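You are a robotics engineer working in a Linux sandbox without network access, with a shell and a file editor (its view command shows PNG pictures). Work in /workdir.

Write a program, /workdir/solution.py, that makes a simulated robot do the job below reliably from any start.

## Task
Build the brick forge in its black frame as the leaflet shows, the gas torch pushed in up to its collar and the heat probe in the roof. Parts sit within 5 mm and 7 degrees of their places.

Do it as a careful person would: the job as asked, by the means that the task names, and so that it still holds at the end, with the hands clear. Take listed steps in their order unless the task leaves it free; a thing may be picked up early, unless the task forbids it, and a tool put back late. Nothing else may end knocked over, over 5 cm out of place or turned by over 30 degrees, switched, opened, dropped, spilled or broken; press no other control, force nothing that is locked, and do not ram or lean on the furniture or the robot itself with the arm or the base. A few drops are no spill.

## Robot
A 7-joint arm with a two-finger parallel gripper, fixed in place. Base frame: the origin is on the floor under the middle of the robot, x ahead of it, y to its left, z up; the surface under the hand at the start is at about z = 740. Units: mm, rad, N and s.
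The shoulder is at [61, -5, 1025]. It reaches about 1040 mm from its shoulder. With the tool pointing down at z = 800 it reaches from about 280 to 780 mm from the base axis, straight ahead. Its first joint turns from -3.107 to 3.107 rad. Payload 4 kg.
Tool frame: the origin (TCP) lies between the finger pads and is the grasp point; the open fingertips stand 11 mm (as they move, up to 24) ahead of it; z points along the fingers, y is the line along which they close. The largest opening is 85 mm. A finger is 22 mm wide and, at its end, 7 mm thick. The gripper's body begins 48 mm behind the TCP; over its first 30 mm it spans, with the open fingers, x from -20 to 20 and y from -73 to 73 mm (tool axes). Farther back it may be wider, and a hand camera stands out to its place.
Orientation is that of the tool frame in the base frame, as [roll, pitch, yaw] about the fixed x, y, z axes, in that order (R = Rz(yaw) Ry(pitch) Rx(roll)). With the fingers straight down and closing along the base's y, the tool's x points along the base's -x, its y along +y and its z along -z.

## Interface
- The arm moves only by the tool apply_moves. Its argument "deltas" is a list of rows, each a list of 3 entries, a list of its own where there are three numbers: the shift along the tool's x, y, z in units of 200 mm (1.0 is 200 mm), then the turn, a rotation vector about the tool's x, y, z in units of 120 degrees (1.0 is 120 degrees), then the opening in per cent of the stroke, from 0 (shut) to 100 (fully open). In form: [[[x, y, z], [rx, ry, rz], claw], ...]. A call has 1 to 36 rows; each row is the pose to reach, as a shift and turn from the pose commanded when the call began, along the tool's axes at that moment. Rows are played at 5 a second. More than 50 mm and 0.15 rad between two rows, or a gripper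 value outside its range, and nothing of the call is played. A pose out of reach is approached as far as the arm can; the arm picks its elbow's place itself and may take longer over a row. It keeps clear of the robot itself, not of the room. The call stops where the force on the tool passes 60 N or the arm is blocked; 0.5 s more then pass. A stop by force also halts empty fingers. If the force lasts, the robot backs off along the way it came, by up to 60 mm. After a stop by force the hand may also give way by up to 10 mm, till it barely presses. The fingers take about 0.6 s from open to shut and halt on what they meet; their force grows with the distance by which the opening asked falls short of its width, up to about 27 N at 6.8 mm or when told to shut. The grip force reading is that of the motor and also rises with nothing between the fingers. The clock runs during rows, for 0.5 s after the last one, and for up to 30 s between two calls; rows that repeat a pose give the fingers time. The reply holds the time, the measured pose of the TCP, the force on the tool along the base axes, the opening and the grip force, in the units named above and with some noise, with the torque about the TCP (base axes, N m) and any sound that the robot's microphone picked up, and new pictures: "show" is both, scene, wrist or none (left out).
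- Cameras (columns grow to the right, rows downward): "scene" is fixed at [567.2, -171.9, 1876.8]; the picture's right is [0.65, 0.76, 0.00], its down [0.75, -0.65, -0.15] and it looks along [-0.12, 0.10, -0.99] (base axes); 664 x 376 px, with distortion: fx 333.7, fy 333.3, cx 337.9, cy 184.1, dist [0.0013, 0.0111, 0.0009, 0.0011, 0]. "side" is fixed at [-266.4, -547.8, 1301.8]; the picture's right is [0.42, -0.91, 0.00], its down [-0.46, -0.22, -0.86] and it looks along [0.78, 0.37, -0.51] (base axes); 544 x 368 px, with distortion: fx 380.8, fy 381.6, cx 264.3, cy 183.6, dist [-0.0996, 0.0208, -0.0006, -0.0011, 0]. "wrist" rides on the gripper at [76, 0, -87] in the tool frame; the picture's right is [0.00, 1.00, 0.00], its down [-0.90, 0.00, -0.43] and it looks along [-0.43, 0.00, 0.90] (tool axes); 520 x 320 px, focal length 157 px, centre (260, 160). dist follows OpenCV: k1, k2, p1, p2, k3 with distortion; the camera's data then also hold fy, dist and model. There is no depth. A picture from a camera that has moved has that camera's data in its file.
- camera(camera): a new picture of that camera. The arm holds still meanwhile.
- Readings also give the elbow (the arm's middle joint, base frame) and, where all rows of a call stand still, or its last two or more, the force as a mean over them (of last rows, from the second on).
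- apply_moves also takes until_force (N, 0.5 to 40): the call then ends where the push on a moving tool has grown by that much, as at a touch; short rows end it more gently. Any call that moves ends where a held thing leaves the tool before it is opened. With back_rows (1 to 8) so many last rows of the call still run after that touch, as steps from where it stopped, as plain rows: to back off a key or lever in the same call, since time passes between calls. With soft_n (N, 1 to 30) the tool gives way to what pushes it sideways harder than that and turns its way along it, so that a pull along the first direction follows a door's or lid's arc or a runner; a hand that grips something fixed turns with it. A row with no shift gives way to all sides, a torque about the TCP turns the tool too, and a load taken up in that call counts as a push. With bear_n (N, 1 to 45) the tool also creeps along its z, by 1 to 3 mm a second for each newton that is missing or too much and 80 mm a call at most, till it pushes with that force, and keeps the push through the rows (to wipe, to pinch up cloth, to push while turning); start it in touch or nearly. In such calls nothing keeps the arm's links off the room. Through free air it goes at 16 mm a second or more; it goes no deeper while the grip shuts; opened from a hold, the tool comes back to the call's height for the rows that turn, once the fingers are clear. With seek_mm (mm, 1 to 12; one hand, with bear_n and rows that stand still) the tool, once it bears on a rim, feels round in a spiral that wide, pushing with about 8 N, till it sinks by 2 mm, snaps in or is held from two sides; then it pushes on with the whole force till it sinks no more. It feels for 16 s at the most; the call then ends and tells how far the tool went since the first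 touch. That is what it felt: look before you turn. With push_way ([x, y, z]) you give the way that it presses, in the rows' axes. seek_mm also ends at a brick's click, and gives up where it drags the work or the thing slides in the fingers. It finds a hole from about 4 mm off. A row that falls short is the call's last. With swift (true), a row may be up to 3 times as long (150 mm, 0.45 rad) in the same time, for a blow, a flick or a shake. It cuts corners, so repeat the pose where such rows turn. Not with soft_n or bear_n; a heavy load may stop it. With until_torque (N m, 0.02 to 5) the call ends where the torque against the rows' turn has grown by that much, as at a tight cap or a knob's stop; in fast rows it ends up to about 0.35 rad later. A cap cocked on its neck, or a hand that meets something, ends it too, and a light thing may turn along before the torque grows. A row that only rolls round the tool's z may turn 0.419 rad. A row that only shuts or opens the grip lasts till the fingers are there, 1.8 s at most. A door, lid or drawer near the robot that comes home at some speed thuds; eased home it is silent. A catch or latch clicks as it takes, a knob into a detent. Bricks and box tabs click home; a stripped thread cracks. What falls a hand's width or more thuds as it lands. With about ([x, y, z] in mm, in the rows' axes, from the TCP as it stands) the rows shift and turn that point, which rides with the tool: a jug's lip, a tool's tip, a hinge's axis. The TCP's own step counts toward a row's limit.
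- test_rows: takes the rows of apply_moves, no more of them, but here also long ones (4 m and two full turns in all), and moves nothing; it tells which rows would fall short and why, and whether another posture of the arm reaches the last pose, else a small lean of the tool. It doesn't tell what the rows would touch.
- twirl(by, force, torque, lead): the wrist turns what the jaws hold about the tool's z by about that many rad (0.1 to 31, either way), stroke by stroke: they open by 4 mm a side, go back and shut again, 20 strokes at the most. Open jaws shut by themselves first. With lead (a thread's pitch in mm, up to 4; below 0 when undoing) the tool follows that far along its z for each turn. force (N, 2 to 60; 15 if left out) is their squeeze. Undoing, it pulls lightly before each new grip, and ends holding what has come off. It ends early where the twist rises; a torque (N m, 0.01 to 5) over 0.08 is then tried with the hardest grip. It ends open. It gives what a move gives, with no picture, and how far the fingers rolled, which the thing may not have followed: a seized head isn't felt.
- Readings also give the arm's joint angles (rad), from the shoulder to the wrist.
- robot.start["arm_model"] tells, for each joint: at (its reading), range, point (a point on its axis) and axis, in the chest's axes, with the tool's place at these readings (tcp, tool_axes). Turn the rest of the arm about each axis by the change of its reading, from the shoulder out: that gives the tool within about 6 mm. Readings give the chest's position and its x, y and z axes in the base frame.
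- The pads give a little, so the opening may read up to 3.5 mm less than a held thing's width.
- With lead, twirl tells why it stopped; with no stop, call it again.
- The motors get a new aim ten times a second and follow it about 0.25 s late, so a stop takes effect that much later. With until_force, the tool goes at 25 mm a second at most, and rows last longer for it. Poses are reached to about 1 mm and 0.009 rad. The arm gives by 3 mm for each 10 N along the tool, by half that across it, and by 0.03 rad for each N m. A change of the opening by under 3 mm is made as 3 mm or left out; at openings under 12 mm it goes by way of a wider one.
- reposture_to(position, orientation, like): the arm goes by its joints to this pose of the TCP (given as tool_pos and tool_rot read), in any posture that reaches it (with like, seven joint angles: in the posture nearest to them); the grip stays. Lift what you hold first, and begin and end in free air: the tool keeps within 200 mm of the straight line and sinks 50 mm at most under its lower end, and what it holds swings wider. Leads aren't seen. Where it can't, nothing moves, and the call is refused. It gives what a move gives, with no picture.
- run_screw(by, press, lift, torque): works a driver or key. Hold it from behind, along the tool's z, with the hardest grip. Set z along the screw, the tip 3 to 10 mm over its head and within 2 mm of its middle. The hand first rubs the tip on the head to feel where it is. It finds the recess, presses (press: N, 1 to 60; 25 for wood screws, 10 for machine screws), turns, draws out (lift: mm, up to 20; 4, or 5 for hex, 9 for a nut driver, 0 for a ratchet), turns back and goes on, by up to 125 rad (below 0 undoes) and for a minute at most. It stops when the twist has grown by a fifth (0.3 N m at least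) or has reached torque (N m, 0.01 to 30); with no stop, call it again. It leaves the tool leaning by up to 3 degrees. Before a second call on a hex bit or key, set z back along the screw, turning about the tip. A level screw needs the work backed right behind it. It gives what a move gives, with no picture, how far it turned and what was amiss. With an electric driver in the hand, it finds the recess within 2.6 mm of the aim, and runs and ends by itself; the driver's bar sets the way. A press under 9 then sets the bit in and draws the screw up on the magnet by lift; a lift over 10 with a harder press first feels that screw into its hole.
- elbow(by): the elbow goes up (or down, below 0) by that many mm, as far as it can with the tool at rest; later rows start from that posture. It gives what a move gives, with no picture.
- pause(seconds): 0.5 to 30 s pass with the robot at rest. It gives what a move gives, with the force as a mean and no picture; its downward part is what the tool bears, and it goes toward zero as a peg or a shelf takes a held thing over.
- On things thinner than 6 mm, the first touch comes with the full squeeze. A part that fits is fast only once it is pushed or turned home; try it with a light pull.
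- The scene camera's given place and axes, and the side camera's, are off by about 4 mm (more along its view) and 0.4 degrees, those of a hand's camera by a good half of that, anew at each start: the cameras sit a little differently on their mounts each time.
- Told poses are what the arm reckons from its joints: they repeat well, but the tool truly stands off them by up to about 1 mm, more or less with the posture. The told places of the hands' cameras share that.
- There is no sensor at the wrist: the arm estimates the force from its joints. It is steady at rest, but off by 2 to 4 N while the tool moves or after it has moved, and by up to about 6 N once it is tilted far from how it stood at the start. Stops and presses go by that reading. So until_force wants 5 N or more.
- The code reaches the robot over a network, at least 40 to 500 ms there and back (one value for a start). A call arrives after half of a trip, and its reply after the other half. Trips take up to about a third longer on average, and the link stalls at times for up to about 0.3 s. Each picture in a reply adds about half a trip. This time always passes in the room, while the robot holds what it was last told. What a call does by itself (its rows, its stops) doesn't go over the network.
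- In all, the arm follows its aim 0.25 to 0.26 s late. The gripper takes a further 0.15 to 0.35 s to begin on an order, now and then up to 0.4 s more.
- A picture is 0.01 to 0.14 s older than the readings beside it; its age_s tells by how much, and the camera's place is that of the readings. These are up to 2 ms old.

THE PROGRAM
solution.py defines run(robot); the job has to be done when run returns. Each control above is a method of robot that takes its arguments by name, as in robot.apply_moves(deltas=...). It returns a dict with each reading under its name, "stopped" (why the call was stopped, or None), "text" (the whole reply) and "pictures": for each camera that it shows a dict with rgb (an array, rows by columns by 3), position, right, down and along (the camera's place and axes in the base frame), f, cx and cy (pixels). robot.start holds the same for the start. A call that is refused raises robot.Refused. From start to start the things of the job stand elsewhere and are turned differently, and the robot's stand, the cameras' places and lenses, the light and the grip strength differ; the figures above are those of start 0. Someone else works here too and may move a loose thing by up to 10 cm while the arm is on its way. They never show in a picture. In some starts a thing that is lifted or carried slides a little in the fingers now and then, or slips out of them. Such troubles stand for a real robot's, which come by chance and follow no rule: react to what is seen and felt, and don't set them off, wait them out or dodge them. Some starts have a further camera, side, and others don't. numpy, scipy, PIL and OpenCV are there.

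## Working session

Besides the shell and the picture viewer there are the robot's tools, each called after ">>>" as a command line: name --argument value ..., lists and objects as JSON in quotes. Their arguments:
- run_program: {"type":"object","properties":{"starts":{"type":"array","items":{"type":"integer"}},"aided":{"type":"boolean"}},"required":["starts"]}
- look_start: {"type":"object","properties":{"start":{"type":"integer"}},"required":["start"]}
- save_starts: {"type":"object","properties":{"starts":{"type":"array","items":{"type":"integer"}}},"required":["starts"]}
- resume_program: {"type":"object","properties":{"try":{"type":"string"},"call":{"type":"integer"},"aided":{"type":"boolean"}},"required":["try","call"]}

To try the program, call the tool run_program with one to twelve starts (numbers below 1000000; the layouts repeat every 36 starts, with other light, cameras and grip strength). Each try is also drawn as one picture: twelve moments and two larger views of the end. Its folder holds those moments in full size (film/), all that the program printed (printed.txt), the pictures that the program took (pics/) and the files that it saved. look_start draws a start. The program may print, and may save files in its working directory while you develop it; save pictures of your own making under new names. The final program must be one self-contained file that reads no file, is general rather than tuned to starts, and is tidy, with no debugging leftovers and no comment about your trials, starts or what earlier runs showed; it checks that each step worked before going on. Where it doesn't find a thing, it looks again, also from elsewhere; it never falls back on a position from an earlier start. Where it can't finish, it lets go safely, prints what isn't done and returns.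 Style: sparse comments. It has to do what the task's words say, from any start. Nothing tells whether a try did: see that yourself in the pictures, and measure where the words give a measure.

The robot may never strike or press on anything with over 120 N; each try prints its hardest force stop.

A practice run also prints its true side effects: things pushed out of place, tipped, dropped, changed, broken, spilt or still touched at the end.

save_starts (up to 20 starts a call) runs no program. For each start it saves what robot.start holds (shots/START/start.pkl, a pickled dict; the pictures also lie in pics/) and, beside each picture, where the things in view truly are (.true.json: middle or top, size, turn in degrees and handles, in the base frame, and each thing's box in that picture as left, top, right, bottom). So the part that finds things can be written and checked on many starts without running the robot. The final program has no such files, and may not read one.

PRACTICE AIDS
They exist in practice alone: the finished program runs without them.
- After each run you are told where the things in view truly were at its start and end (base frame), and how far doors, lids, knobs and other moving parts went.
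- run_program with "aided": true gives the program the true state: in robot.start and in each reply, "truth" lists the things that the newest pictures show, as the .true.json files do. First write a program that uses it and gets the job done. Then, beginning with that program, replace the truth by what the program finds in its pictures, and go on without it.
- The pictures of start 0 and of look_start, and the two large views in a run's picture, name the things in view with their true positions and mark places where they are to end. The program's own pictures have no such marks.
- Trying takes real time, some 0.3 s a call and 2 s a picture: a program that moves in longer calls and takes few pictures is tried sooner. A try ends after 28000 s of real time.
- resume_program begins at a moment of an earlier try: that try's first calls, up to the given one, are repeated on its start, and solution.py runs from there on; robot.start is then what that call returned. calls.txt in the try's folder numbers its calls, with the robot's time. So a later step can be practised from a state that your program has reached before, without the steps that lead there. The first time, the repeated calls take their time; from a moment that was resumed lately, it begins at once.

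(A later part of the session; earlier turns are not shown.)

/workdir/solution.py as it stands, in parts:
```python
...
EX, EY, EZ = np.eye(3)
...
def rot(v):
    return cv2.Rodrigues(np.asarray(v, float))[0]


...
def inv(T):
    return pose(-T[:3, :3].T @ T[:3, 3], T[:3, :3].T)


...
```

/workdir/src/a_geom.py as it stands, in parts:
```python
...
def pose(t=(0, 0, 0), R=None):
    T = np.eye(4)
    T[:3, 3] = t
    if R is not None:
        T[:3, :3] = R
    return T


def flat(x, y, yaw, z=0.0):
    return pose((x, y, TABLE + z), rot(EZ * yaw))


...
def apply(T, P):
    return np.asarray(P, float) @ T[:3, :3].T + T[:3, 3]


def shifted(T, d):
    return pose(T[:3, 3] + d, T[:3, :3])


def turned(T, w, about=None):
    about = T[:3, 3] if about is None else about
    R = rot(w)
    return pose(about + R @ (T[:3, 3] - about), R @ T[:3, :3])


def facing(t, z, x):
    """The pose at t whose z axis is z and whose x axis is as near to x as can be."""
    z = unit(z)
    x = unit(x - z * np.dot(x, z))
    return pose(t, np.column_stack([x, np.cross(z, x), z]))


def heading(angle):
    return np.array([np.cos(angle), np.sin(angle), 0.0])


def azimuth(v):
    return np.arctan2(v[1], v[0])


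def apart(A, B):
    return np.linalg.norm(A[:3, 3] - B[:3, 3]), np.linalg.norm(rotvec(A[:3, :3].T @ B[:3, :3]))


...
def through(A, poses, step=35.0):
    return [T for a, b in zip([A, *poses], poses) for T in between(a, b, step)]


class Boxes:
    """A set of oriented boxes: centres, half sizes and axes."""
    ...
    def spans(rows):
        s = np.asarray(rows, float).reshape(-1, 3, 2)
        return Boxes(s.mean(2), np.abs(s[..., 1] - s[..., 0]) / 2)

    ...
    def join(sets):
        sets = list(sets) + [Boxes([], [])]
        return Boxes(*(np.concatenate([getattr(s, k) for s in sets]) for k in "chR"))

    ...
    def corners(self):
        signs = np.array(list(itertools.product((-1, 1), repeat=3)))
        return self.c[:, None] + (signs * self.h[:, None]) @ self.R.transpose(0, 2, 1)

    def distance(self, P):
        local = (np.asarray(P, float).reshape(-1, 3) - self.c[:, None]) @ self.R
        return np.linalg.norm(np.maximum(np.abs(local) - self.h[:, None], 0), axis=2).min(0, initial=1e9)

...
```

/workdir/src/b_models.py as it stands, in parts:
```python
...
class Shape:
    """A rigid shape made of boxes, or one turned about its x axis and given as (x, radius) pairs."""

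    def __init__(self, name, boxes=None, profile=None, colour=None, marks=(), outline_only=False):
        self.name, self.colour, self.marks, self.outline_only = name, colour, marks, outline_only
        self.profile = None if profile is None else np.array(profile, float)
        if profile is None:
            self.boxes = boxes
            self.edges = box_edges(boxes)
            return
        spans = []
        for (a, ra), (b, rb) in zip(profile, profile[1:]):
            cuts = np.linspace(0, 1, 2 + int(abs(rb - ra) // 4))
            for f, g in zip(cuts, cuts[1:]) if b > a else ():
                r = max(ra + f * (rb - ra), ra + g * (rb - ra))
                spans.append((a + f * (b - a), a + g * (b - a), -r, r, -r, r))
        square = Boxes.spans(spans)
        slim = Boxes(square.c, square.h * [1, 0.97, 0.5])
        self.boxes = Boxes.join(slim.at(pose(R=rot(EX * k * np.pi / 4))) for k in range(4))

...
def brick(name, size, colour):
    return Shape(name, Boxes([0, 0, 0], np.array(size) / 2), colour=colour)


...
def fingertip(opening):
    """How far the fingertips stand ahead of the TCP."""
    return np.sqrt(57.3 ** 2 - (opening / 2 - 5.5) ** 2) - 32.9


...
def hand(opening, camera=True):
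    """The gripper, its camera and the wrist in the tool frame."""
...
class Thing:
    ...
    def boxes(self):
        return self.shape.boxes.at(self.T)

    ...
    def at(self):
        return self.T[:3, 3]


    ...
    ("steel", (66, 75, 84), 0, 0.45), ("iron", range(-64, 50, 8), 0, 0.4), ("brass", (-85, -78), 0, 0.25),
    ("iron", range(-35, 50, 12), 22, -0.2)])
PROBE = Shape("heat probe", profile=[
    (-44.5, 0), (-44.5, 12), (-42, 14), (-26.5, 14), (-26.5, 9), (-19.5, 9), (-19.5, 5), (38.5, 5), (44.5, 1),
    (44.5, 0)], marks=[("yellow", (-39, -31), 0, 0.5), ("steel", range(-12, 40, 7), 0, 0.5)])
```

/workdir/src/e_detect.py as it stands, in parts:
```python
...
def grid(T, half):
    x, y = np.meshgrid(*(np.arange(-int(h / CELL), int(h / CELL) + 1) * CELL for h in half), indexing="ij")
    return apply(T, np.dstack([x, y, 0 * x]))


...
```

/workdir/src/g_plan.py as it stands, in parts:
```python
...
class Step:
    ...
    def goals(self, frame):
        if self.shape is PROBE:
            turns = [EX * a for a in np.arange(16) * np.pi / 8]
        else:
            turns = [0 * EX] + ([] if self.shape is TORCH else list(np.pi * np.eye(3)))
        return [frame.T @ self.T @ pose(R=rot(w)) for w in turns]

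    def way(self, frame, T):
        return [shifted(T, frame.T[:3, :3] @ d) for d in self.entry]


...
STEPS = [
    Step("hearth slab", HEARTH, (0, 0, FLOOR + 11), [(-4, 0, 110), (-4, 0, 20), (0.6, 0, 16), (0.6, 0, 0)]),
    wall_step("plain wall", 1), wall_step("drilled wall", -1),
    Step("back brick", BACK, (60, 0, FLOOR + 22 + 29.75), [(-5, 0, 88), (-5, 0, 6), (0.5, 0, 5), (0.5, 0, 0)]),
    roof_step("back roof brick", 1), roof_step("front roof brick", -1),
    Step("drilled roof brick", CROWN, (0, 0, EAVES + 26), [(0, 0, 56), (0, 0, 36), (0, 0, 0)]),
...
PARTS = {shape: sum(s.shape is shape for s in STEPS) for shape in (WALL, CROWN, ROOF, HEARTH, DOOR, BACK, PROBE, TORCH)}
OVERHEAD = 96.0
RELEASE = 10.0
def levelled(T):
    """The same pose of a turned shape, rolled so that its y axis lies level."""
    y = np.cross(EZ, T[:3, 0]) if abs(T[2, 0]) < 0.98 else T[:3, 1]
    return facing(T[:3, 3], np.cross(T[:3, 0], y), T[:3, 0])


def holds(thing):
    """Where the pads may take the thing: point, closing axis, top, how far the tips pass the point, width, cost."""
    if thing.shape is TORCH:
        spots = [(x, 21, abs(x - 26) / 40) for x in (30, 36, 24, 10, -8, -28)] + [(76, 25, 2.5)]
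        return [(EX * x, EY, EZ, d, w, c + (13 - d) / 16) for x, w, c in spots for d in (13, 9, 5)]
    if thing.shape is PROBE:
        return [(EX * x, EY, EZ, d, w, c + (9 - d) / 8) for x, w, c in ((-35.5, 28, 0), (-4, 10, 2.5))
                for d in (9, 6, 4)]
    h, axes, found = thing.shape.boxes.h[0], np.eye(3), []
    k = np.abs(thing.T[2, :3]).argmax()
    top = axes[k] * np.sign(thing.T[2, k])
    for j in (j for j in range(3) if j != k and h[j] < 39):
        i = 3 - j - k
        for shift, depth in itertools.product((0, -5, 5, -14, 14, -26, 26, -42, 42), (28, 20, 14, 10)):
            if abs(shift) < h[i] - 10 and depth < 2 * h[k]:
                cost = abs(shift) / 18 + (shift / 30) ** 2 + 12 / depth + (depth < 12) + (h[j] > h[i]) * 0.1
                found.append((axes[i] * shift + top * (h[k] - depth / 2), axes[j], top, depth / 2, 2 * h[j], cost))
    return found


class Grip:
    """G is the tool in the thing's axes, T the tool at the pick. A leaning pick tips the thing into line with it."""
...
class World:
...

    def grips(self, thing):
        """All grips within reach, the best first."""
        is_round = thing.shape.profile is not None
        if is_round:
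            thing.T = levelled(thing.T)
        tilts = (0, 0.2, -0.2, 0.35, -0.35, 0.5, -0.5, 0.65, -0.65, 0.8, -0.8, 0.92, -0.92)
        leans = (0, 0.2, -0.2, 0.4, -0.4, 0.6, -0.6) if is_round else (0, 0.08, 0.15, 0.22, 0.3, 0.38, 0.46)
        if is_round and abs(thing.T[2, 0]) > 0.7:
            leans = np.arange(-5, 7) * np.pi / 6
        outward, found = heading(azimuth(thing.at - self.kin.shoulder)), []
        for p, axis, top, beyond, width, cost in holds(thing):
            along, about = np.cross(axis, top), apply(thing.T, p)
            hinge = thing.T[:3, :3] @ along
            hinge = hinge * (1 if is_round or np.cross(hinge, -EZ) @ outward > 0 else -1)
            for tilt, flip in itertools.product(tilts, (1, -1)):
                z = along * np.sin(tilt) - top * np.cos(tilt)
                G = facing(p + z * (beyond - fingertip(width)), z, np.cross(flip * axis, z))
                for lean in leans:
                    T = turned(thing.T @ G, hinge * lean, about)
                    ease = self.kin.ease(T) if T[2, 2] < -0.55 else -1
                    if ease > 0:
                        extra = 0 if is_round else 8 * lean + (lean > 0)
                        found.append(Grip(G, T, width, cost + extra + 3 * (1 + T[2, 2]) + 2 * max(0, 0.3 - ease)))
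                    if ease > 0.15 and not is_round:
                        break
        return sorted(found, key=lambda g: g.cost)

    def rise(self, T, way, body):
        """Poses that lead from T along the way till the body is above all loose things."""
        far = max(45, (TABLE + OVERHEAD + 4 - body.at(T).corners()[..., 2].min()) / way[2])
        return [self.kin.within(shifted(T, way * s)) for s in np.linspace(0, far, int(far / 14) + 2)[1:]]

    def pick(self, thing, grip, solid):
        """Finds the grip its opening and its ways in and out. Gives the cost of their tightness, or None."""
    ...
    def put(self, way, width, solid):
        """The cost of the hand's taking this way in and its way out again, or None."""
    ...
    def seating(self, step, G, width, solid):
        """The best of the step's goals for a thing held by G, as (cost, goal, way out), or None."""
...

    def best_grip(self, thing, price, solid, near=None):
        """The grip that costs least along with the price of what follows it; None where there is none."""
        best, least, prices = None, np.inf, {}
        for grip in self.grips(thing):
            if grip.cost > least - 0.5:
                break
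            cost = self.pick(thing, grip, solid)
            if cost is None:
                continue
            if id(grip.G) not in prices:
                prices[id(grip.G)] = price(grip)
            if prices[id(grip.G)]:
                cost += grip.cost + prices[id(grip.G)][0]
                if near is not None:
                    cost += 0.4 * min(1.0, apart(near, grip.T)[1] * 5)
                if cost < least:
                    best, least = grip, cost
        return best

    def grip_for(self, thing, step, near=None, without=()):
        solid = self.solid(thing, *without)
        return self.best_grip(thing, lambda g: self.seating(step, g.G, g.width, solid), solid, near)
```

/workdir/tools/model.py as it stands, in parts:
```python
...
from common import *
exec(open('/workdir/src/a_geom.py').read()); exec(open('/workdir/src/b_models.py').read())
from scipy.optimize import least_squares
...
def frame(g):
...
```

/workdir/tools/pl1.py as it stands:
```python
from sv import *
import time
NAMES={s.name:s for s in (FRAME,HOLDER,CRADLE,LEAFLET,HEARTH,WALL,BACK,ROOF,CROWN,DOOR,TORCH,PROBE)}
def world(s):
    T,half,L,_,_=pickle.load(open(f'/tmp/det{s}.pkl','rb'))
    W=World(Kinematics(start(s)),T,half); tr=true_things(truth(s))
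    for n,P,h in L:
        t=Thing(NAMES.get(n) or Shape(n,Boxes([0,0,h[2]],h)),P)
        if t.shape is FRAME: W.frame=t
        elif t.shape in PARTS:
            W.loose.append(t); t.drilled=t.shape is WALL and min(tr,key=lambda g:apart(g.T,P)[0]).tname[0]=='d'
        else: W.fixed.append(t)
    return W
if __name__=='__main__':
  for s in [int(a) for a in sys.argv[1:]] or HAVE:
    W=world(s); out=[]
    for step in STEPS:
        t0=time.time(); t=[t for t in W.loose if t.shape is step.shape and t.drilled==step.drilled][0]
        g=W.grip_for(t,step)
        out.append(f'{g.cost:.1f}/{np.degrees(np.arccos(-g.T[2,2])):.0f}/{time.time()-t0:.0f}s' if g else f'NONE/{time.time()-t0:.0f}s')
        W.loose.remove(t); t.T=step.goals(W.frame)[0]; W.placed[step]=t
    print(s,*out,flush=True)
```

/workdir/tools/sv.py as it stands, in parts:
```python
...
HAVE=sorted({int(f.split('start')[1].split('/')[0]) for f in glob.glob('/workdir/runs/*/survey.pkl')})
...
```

```bash
cd /workdir; python3 - <<'E'
s=open('/workdir/src/g_plan.py').read()
s=s.replace("for x in (30, 36, 24, 10, -8, -28)]","for x in (30, 36, 23, 10, -8, -28)]")
s=s.replace("tilts = (0, 0.2, -0.2, 0.35, -0.35, 0.5, -0.5, 0.65, -0.65, 0.8, -0.8, 0.92, -0.92)",
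 "tilts = [s * t for t in (0, 0.12, 0.24, 0.37, 0.5, 0.65, 0.8, 0.92) for s in {1, -1 if t else 1}]")
a=s.index("    def grips(self, thing):"); b=s.index("    def rise(")
s=s[:a]+'''    def grips(self, thing):
        """Yields the grips within reach, roughly the best first."""
        is_round = thing.shape.profile is not None
        if is_round:
            thing.T = levelled(thing.T)
        leans = (0, 0.2, -0.2, 0.4, -0.4, 0.6, -0.6) if is_round else (0, 0.08, 0.15, 0.22, 0.3, 0.38, 0.46)
        if is_round and abs(thing.T[2, 0]) > 0.7:
            leans = np.arange(-5, 7) * np.pi / 6
        outward, options = heading(azimuth(thing.at - self.kin.shoulder)), []
        for p, axis, top, beyond, width, cost in holds(thing):
            along, about = np.cross(axis, top), apply(thing.T, p)
            hinge = thing.T[:3, :3] @ along
            hinge = hinge * (1 if is_round or np.cross(hinge, -EZ) @ outward > 0 else -1)
            turns = [turned(np.eye(4), hinge * lean, about) @ thing.T for lean in leans]
            for tilt in TILTS:
                z = along * np.sin(tilt) - top * np.cos(tilt)
                G = facing(p + z * (beyond - fingertip(width)), z, np.cross(axis, z))
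                for G in (G, G * [-1, -1, 1, 1]):
                    for lean, turn in zip(leans, turns):
                        T = turn @ G
                        extra = 0 if is_round else 8 * lean + (lean > 0)
                        if T[2, 2] < -0.55:
                            options.append(Grip(G, T, width, cost + extra + 3 * (1 + T[2, 2])))
        return sorted(options, key=lambda g: g.cost)

'''+s[b:]
s=s.replace('''        """Yields the grips within reach, roughly the best first."""''','''        """All ways to take the thing from above, the most promising first."""''')
s=s.replace("OVERHEAD = 96.0","TILTS = [s * t for t in (0, 0.12, 0.24, 0.37, 0.5, 0.65, 0.8, 0.92) for s in {1, -1 if t else 1}]\nOVERHEAD = 96.0")
a=s.index("    def best_grip(")
s=s[:a]+'''    def best_grip(self, thing, price, solid, near=None):
        """The grip that costs least along with the price of what follows it; None where there is none."""
        best, least, prices, stop = None, np.inf, {}, np.inf
        for grip in self.grips(thing):
            if grip.cost > min(least - 0.6, stop):
                break
            ease = self.kin.ease(grip.T)
            if ease <= 0 or not prices.get(id(grip.G), True):
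                continue
            cost = self.pick(thing, grip, solid)
            if cost is not None and id(grip.G) not in prices:
                prices[id(grip.G)] = price(grip)
            if cost is not None and prices[id(grip.G)]:
                cost += grip.cost + 2 * max(0, 0.3 - ease) + prices[id(grip.G)][0]
                if near is not None:
                    cost += 0.4 * min(1.0, apart(near, grip.T)[1] * 5)
                if cost < least:
                    best, least, stop = grip, cost, min(stop, grip.cost + 1.5)
        return best

    def grip_for(self, thing, step, near=None, solid=None):
        """A grip that serves the step, or with no step one by which the thing can be set aside."""
        solid = solid or self.solid(thing)
        if step is None:
            return self.best_grip(thing, lambda g: self.resting(thing, g.G, g.width), solid, near)
        if abs(thing.T[2, 2]) < 0.7 and thing.shape.profile is None:
            return None
        return self.best_grip(thing, lambda g: self.seating(step, g.G, g.width, solid), solid, near)

    def resting(self, thing, G, width):
        """How a thing held by G is best set on the table, as (cost, pose): upright, else turned a step that way."""
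        options = []
        for T in thing.shape.rests:
            tool = T @ G
            if tool[2, 2] < -0.55 and hand(round(width)).at(tool).corners()[..., 2].min() > 1.5:
                same = abs(T[2, :3] @ thing.T[2, :3]) > 0.7
                options.append((3 * (1 + tool[2, 2]) + (0 if abs(T[2, 2]) > 0.7 else 10 if same else 4), T))
        return min(options, key=lambda o: o[0], default=None)

    def parking(self, thing, G, width):
        """A free place on the table for the held thing, from which it is easy to take again: (goal, way out)."""
        rest, solid = self.resting(thing, G, width), self.solid(thing)
        if rest is None:
            return None
        P = grid(self.table, self.half)[::3, ::3]
        site = Boxes.spans([(-190, 120, -110, 110, 0, 50), (-60, 60, -270, 0, 0, 50)]).at(self.frame.T)
        crowd = Boxes.join([solid, site])
        room = np.array([crowd.distance(row + 15 * EZ) for row in P])
        room = np.minimum(room, (self.half - np.abs(apply(inv(self.table), P)[..., :2])).min(2))
        far = np.linalg.norm((P - self.kin.shoulder)[..., :2], axis=2)
        outline = thing.shape.boxes.at(rest[1]).corners().reshape(-1, 3)
        outline = np.concatenate([outline * f for f in (1, 0.5, 0)])
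        options = []
        for i, j in zip(*np.nonzero((room > 45) & (far > 300) & (far < 660))):
            for yaw in np.arange(8) * np.pi / 4 if i % 2 == j % 2 == 0 else ():
                T = flat(*P[i, j, :2], azimuth(P[i, j] - self.kin.shoulder) + yaw)
                u, v = np.round(apply(inv(self.table) @ T, outline)[:, :2] / (3 * CELL) + np.divide(room.shape, 2)).T
                gap = room[np.int32(u.clip(0, len(room) - 1)), np.int32(v.clip(0, room.shape[1] - 1))].min()
                cost = 60 / max(gap, 1) + abs(far[i, j] - 480) / 150 + np.linalg.norm(P[i, j] - thing.at) / 600
                if gap > 22:
                    options.append((cost, T @ rest[1]))
        steps = [s for s in STEPS if s.shape is thing.shape and s not in self.placed and abs(rest[1][2, 2]) > 0.7]
        found = []
        for _, goal in sorted(options, key=lambda o: o[0])[:200]:
            result = self.put([shifted(goal @ G, EZ * (OVERHEAD + 4)), goal @ G], width, solid)
            if result and result[0] < 2.5 + rest[0]:
                found.append((goal, result[1]))
                if self.grip_for(Thing(thing.shape, goal), steps[0] if steps else None, solid=solid):
                    return found[-1]
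                if len(found) > 5:
                    break
        return found[0] if found else None

    def hinders(self, step, thing):
        """The loose things that keep the thing from being brought to the step's place."""
        goal = Thing(step.shape, step.goals(self.frame)[0])
        path = step.shape.boxes.along(through(goal.T, step.way(self.frame, goal.T)[::-1], 15))
        near = sorted((t for t in self.loose if t is not thing and t.boxes.distance(goal.at)[0] < 220),
                      key=lambda t: t.boxes.distance(goal.at)[0])
        chamber = Boxes.spans([(-114, 77, -61, 61, 0, 150)]).at(self.frame.T)
        inside = [t for t in near if t.boxes.gap(path) < 4 or t.boxes.gap(chamber) < -1]
        if inside:
            return inside
        tools = {id(g.G): g for g in self.grips(goal)[:600]}.values()
        for count in range(len(near) + 1):
            solid = self.solid(thing, *near[:count])
            if any(self.seating(step, g.G, g.width, solid) for g in tools):
                return near[count - 1:count] if count else []
        return []

    def walled_in(self):
        """The loose things that the growing forge would put out of the hand's reach."""
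        found = []
        for thing in self.loose:
            last = max(k for k, step in enumerate(STEPS) if step.shape is thing.shape)
            if thing.boxes.distance(self.frame.at)[0] < 200 and last:
                built = [s.shape.boxes.at(self.frame.T @ s.T) for s in STEPS[:last]]
                solid = Boxes.join([self.solid(*self.loose)] + built)
                if not self.grip_for(thing, None, solid=solid):
                    found.append(thing)
        return found

    def next_move(self, step, thing):
        """What to carry next for the step's sake: (thing, grip, the step or None for setting aside)."""
        for other in self.hinders(step, thing):
            move = self.aside(other)
            if move:
                return move
        grip = self.grip_for(thing, step)
        return (thing, grip, step) if grip else self.aside(thing)

    def aside(self, thing):
        """The move that sets the thing aside, or else the nearest of its neighbours."""
        for other in sorted(self.loose, key=lambda t: t.boxes.gap(thing.boxes, 120) - 999 * (t is thing))[:4]:
            grip = self.grip_for(other, None)
            if grip:
                return other, grip, None
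        return None
'''
open('/workdir/src/g_plan.py','w').write(s)
s=open('/workdir/src/b_models.py').read()
s=s.replace('''marks=(), outline_only=False):
        self.name, self.colour, self.marks, self.outline_only = name, colour, marks, outline_only''','''marks=(), rests=(), outline_only=False):
        self.name, self.colour, self.marks, self.rests, self.outline_only = name, colour, marks, rests, outline_only''')
s=s.replace('''    return Shape(name, Boxes([0, 0, 0], np.array(size) / 2), colour=colour)''','''    half = np.array(size) / 2
    turns = [rot(w * np.pi / 2) for w in (0 * EX, EX, EY, 2 * EX, -EX, -EY)]
    return Shape(name, Boxes([0, 0, 0], half), colour=colour, rests=[pose(EZ * np.abs(R[2]) @ np.diag(half).sum(1) * EZ, R) for R in turns])''').replace("pose(EZ * np.abs(R[2]) @ np.diag(half).sum(1) * EZ, R)","pose(EZ * (np.abs(R[2]) @ half), R)")
s=s.replace('''    ("iron", range(-35, 50, 12), 22, -0.2)])''','''    ("iron", range(-35, 50, 12), 22, -0.2)], rests=[pose(EZ * 18.7, rot(EY * 0.029))])''')
s=s.replace('''("steel", range(-12, 40, 7), 0, 0.5)])''','''("steel", range(-12, 40, 7), 0, 0.5)],
    rests=[pose(EZ * 10.4, rot(EY * 0.135))])''')
open('/workdir/src/b_models.py','w').write(s)
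E
cat > tools/pl3.py <<'E'
from pl1 import *
for s in [int(a) for a in sys.argv[1:]] or HAVE:
    W=world(s); out=[]; t0=time.time()
    def do(move):
        t,g,st=move
        if st: t.T=W.seating(st,g.G,g.width,W.solid(t))[1]; W.loose.remove(t); W.placed[st]=t; out.append(f'{g.cost:.1f}/{np.degrees(np.arccos(-g.T[2,2])):.0f}/{g.opening-g.width:.0f}')
        else:
            p=W.parking(t,g.G,g.width); out.append(f'[{t.name} {g.cost:.1f} {"" if p else "NOPARK"}]')
            if p: t.T=p[0]
    for t in W.walled_in(): out.append('early'); m=W.aside(t); m and do(m)
    for step in STEPS:
        for i in range(5):
            t=[t for t in W.loose if t.shape is step.shape and t.drilled==step.drilled][0]
            m=W.next_move(step,t)
            if m is None: break
            do(m)
            if step in W.placed: break
        if step not in W.placed: out.append('FAIL '+step.name); W.loose.remove(t); t.T=step.goals(W.frame)[0]; W.placed[step]=t
    print(s,*out,f'{time.time()-t0:.0f}s',flush=True)
E
cd tools; export OPENBLAS_NUM_THREADS=1; (timeout 550 python3 pl3.py 0 1 2 3 4 10 12 > /tmp/o1 2>&1 &  timeout 550 python3 pl3.py 13 14 19 22 24 29 31 34 >/tmp/o2 2>&1; wait); cat /tmp/o1 /tmp/o2
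```

```text
0 early [heat probe 3.3 ] 0.9/0/26 0.4/0/26 0.4/0/26 0.4/0/26 0.6/0/26 0.5/7/26 0.9/0/26 0.2/11/26 1.3/45/26 0.7/7/26 0.7/7/26 10s
1 0.9/0/26 0.4/0/26 2.7/16/26 0.5/7/26 0.6/0/26 0.7/14/18 0.9/0/26 [gas torch 0.4 ] 0.2/12/26 [heat probe 0.0 ] 1.3/45/26 0.7/7/26 0.7/7/26 21s
2 0.9/0/26 0.4/0/26 0.4/0/26 0.4/0/26 0.7/14/26 0.4/0/26 0.9/0/26 [gas torch 0.4 ] 0.2/12/26 1.1/32/8 0.7/7/26 [door brick 0.4 ] 0.7/7/26 25s
3 0.9/0/26 4.7/23/26 0.6/21/26 1.8/37/8 0.6/0/26 0.4/0/26 0.9/0/26 [door brick 0.4 ] 0.2/12/26 [heat probe 2.9 ] 0.8/30/8 0.9/14/26 0.7/7/26 18s
4 0.9/0/12 0.4/0/26 0.4/0/26 0.4/0/26 0.6/0/26 0.4/0/26 0.9/0/26 0.1/8/26 1.3/39/26 0.7/7/26 0.7/7/26 12s
10 0.9/0/26 0.4/0/26 0.4/0/26 0.4/0/26 0.6/0/26 0.4/0/26 0.9/0/26 0.5/16/18 [heat probe 0.1 ] 1.3/45/26 0.7/7/26 0.7/7/26 19s
12 early [heat probe 0.4 ] 0.9/0/18 0.4/0/26 0.4/0/26 0.4/0/26 0.6/0/26 0.4/0/26 0.9/14/26 0.6/33/26 1.1/31/26 1.0/7/12 [door brick 0.5 ] 0.7/7/26 19s
13 0.9/0/26 0.4/0/26 0.4/0/26 0.4/0/26 0.6/0/26 0.4/0/26 0.9/0/26 [gas torch 3.2 ] 0.2/12/26 [heat probe 0.0 ] 1.3/45/26 0.7/7/26 0.7/7/26 18s
14 early [gas torch 0.7 ] 0.9/0/26 0.5/14/26 0.4/0/26 0.4/0/26 0.6/0/26 0.7/0/12 0.9/0/26 0.2/12/26 1.3/39/26 0.9/14/26 0.7/7/26 15s
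19 early [heat probe 0.4 ] 0.9/0/26 0.4/0/26 4.3/27/26 0.5/7/26 0.6/0/26 0.4/0/26 0.9/0/26 0.2/13/26 1.3/45/26 0.7/7/26 0.9/7/26 13s
22 2.4/21/26 0.4/0/26 [gas torch 0.6 ] 0.4/0/26 [back brick 0.9 ] 0.4/0/26 0.6/0/26 0.5/7/26 0.9/0/26 0.2/12/26 [heat probe 0.0 ] 0.8/30/26 0.9/14/26 0.7/7/26 18s
24 early [gas torch 0.7 ] 0.9/0/26 0.4/0/26 0.4/0/26 0.4/0/26 0.6/0/26 0.5/7/26 0.9/0/26 0.6/17/26 [heat probe 0.0 ] 1.3/45/26 0.7/7/26 0.7/7/26 20s
29 3.1/9/26 0.4/0/12 0.4/0/26 1.0/29/26 0.6/7/26 0.4/0/26 0.9/0/26 0.3/23/26 [heat probe 0.0 ] 1.3/45/26 0.7/7/26 0.7/7/26 14s
31 early [heat probe 0.0 ] 0.9/0/26 0.4/0/26 0.5/14/26 0.4/0/26 0.6/0/26 0.4/0/26 0.9/0/26 0.2/11/26 1.1/31/26 0.7/7/26 0.7/7/26 11s
34 0.9/0/26 0.4/0/26 4.9/30/26 0.7/14/26 0.6/0/26 0.4/0/26 0.9/0/26 0.1/9/26 1.2/42/26 0.7/7/26 1.0/7/26 13s
```

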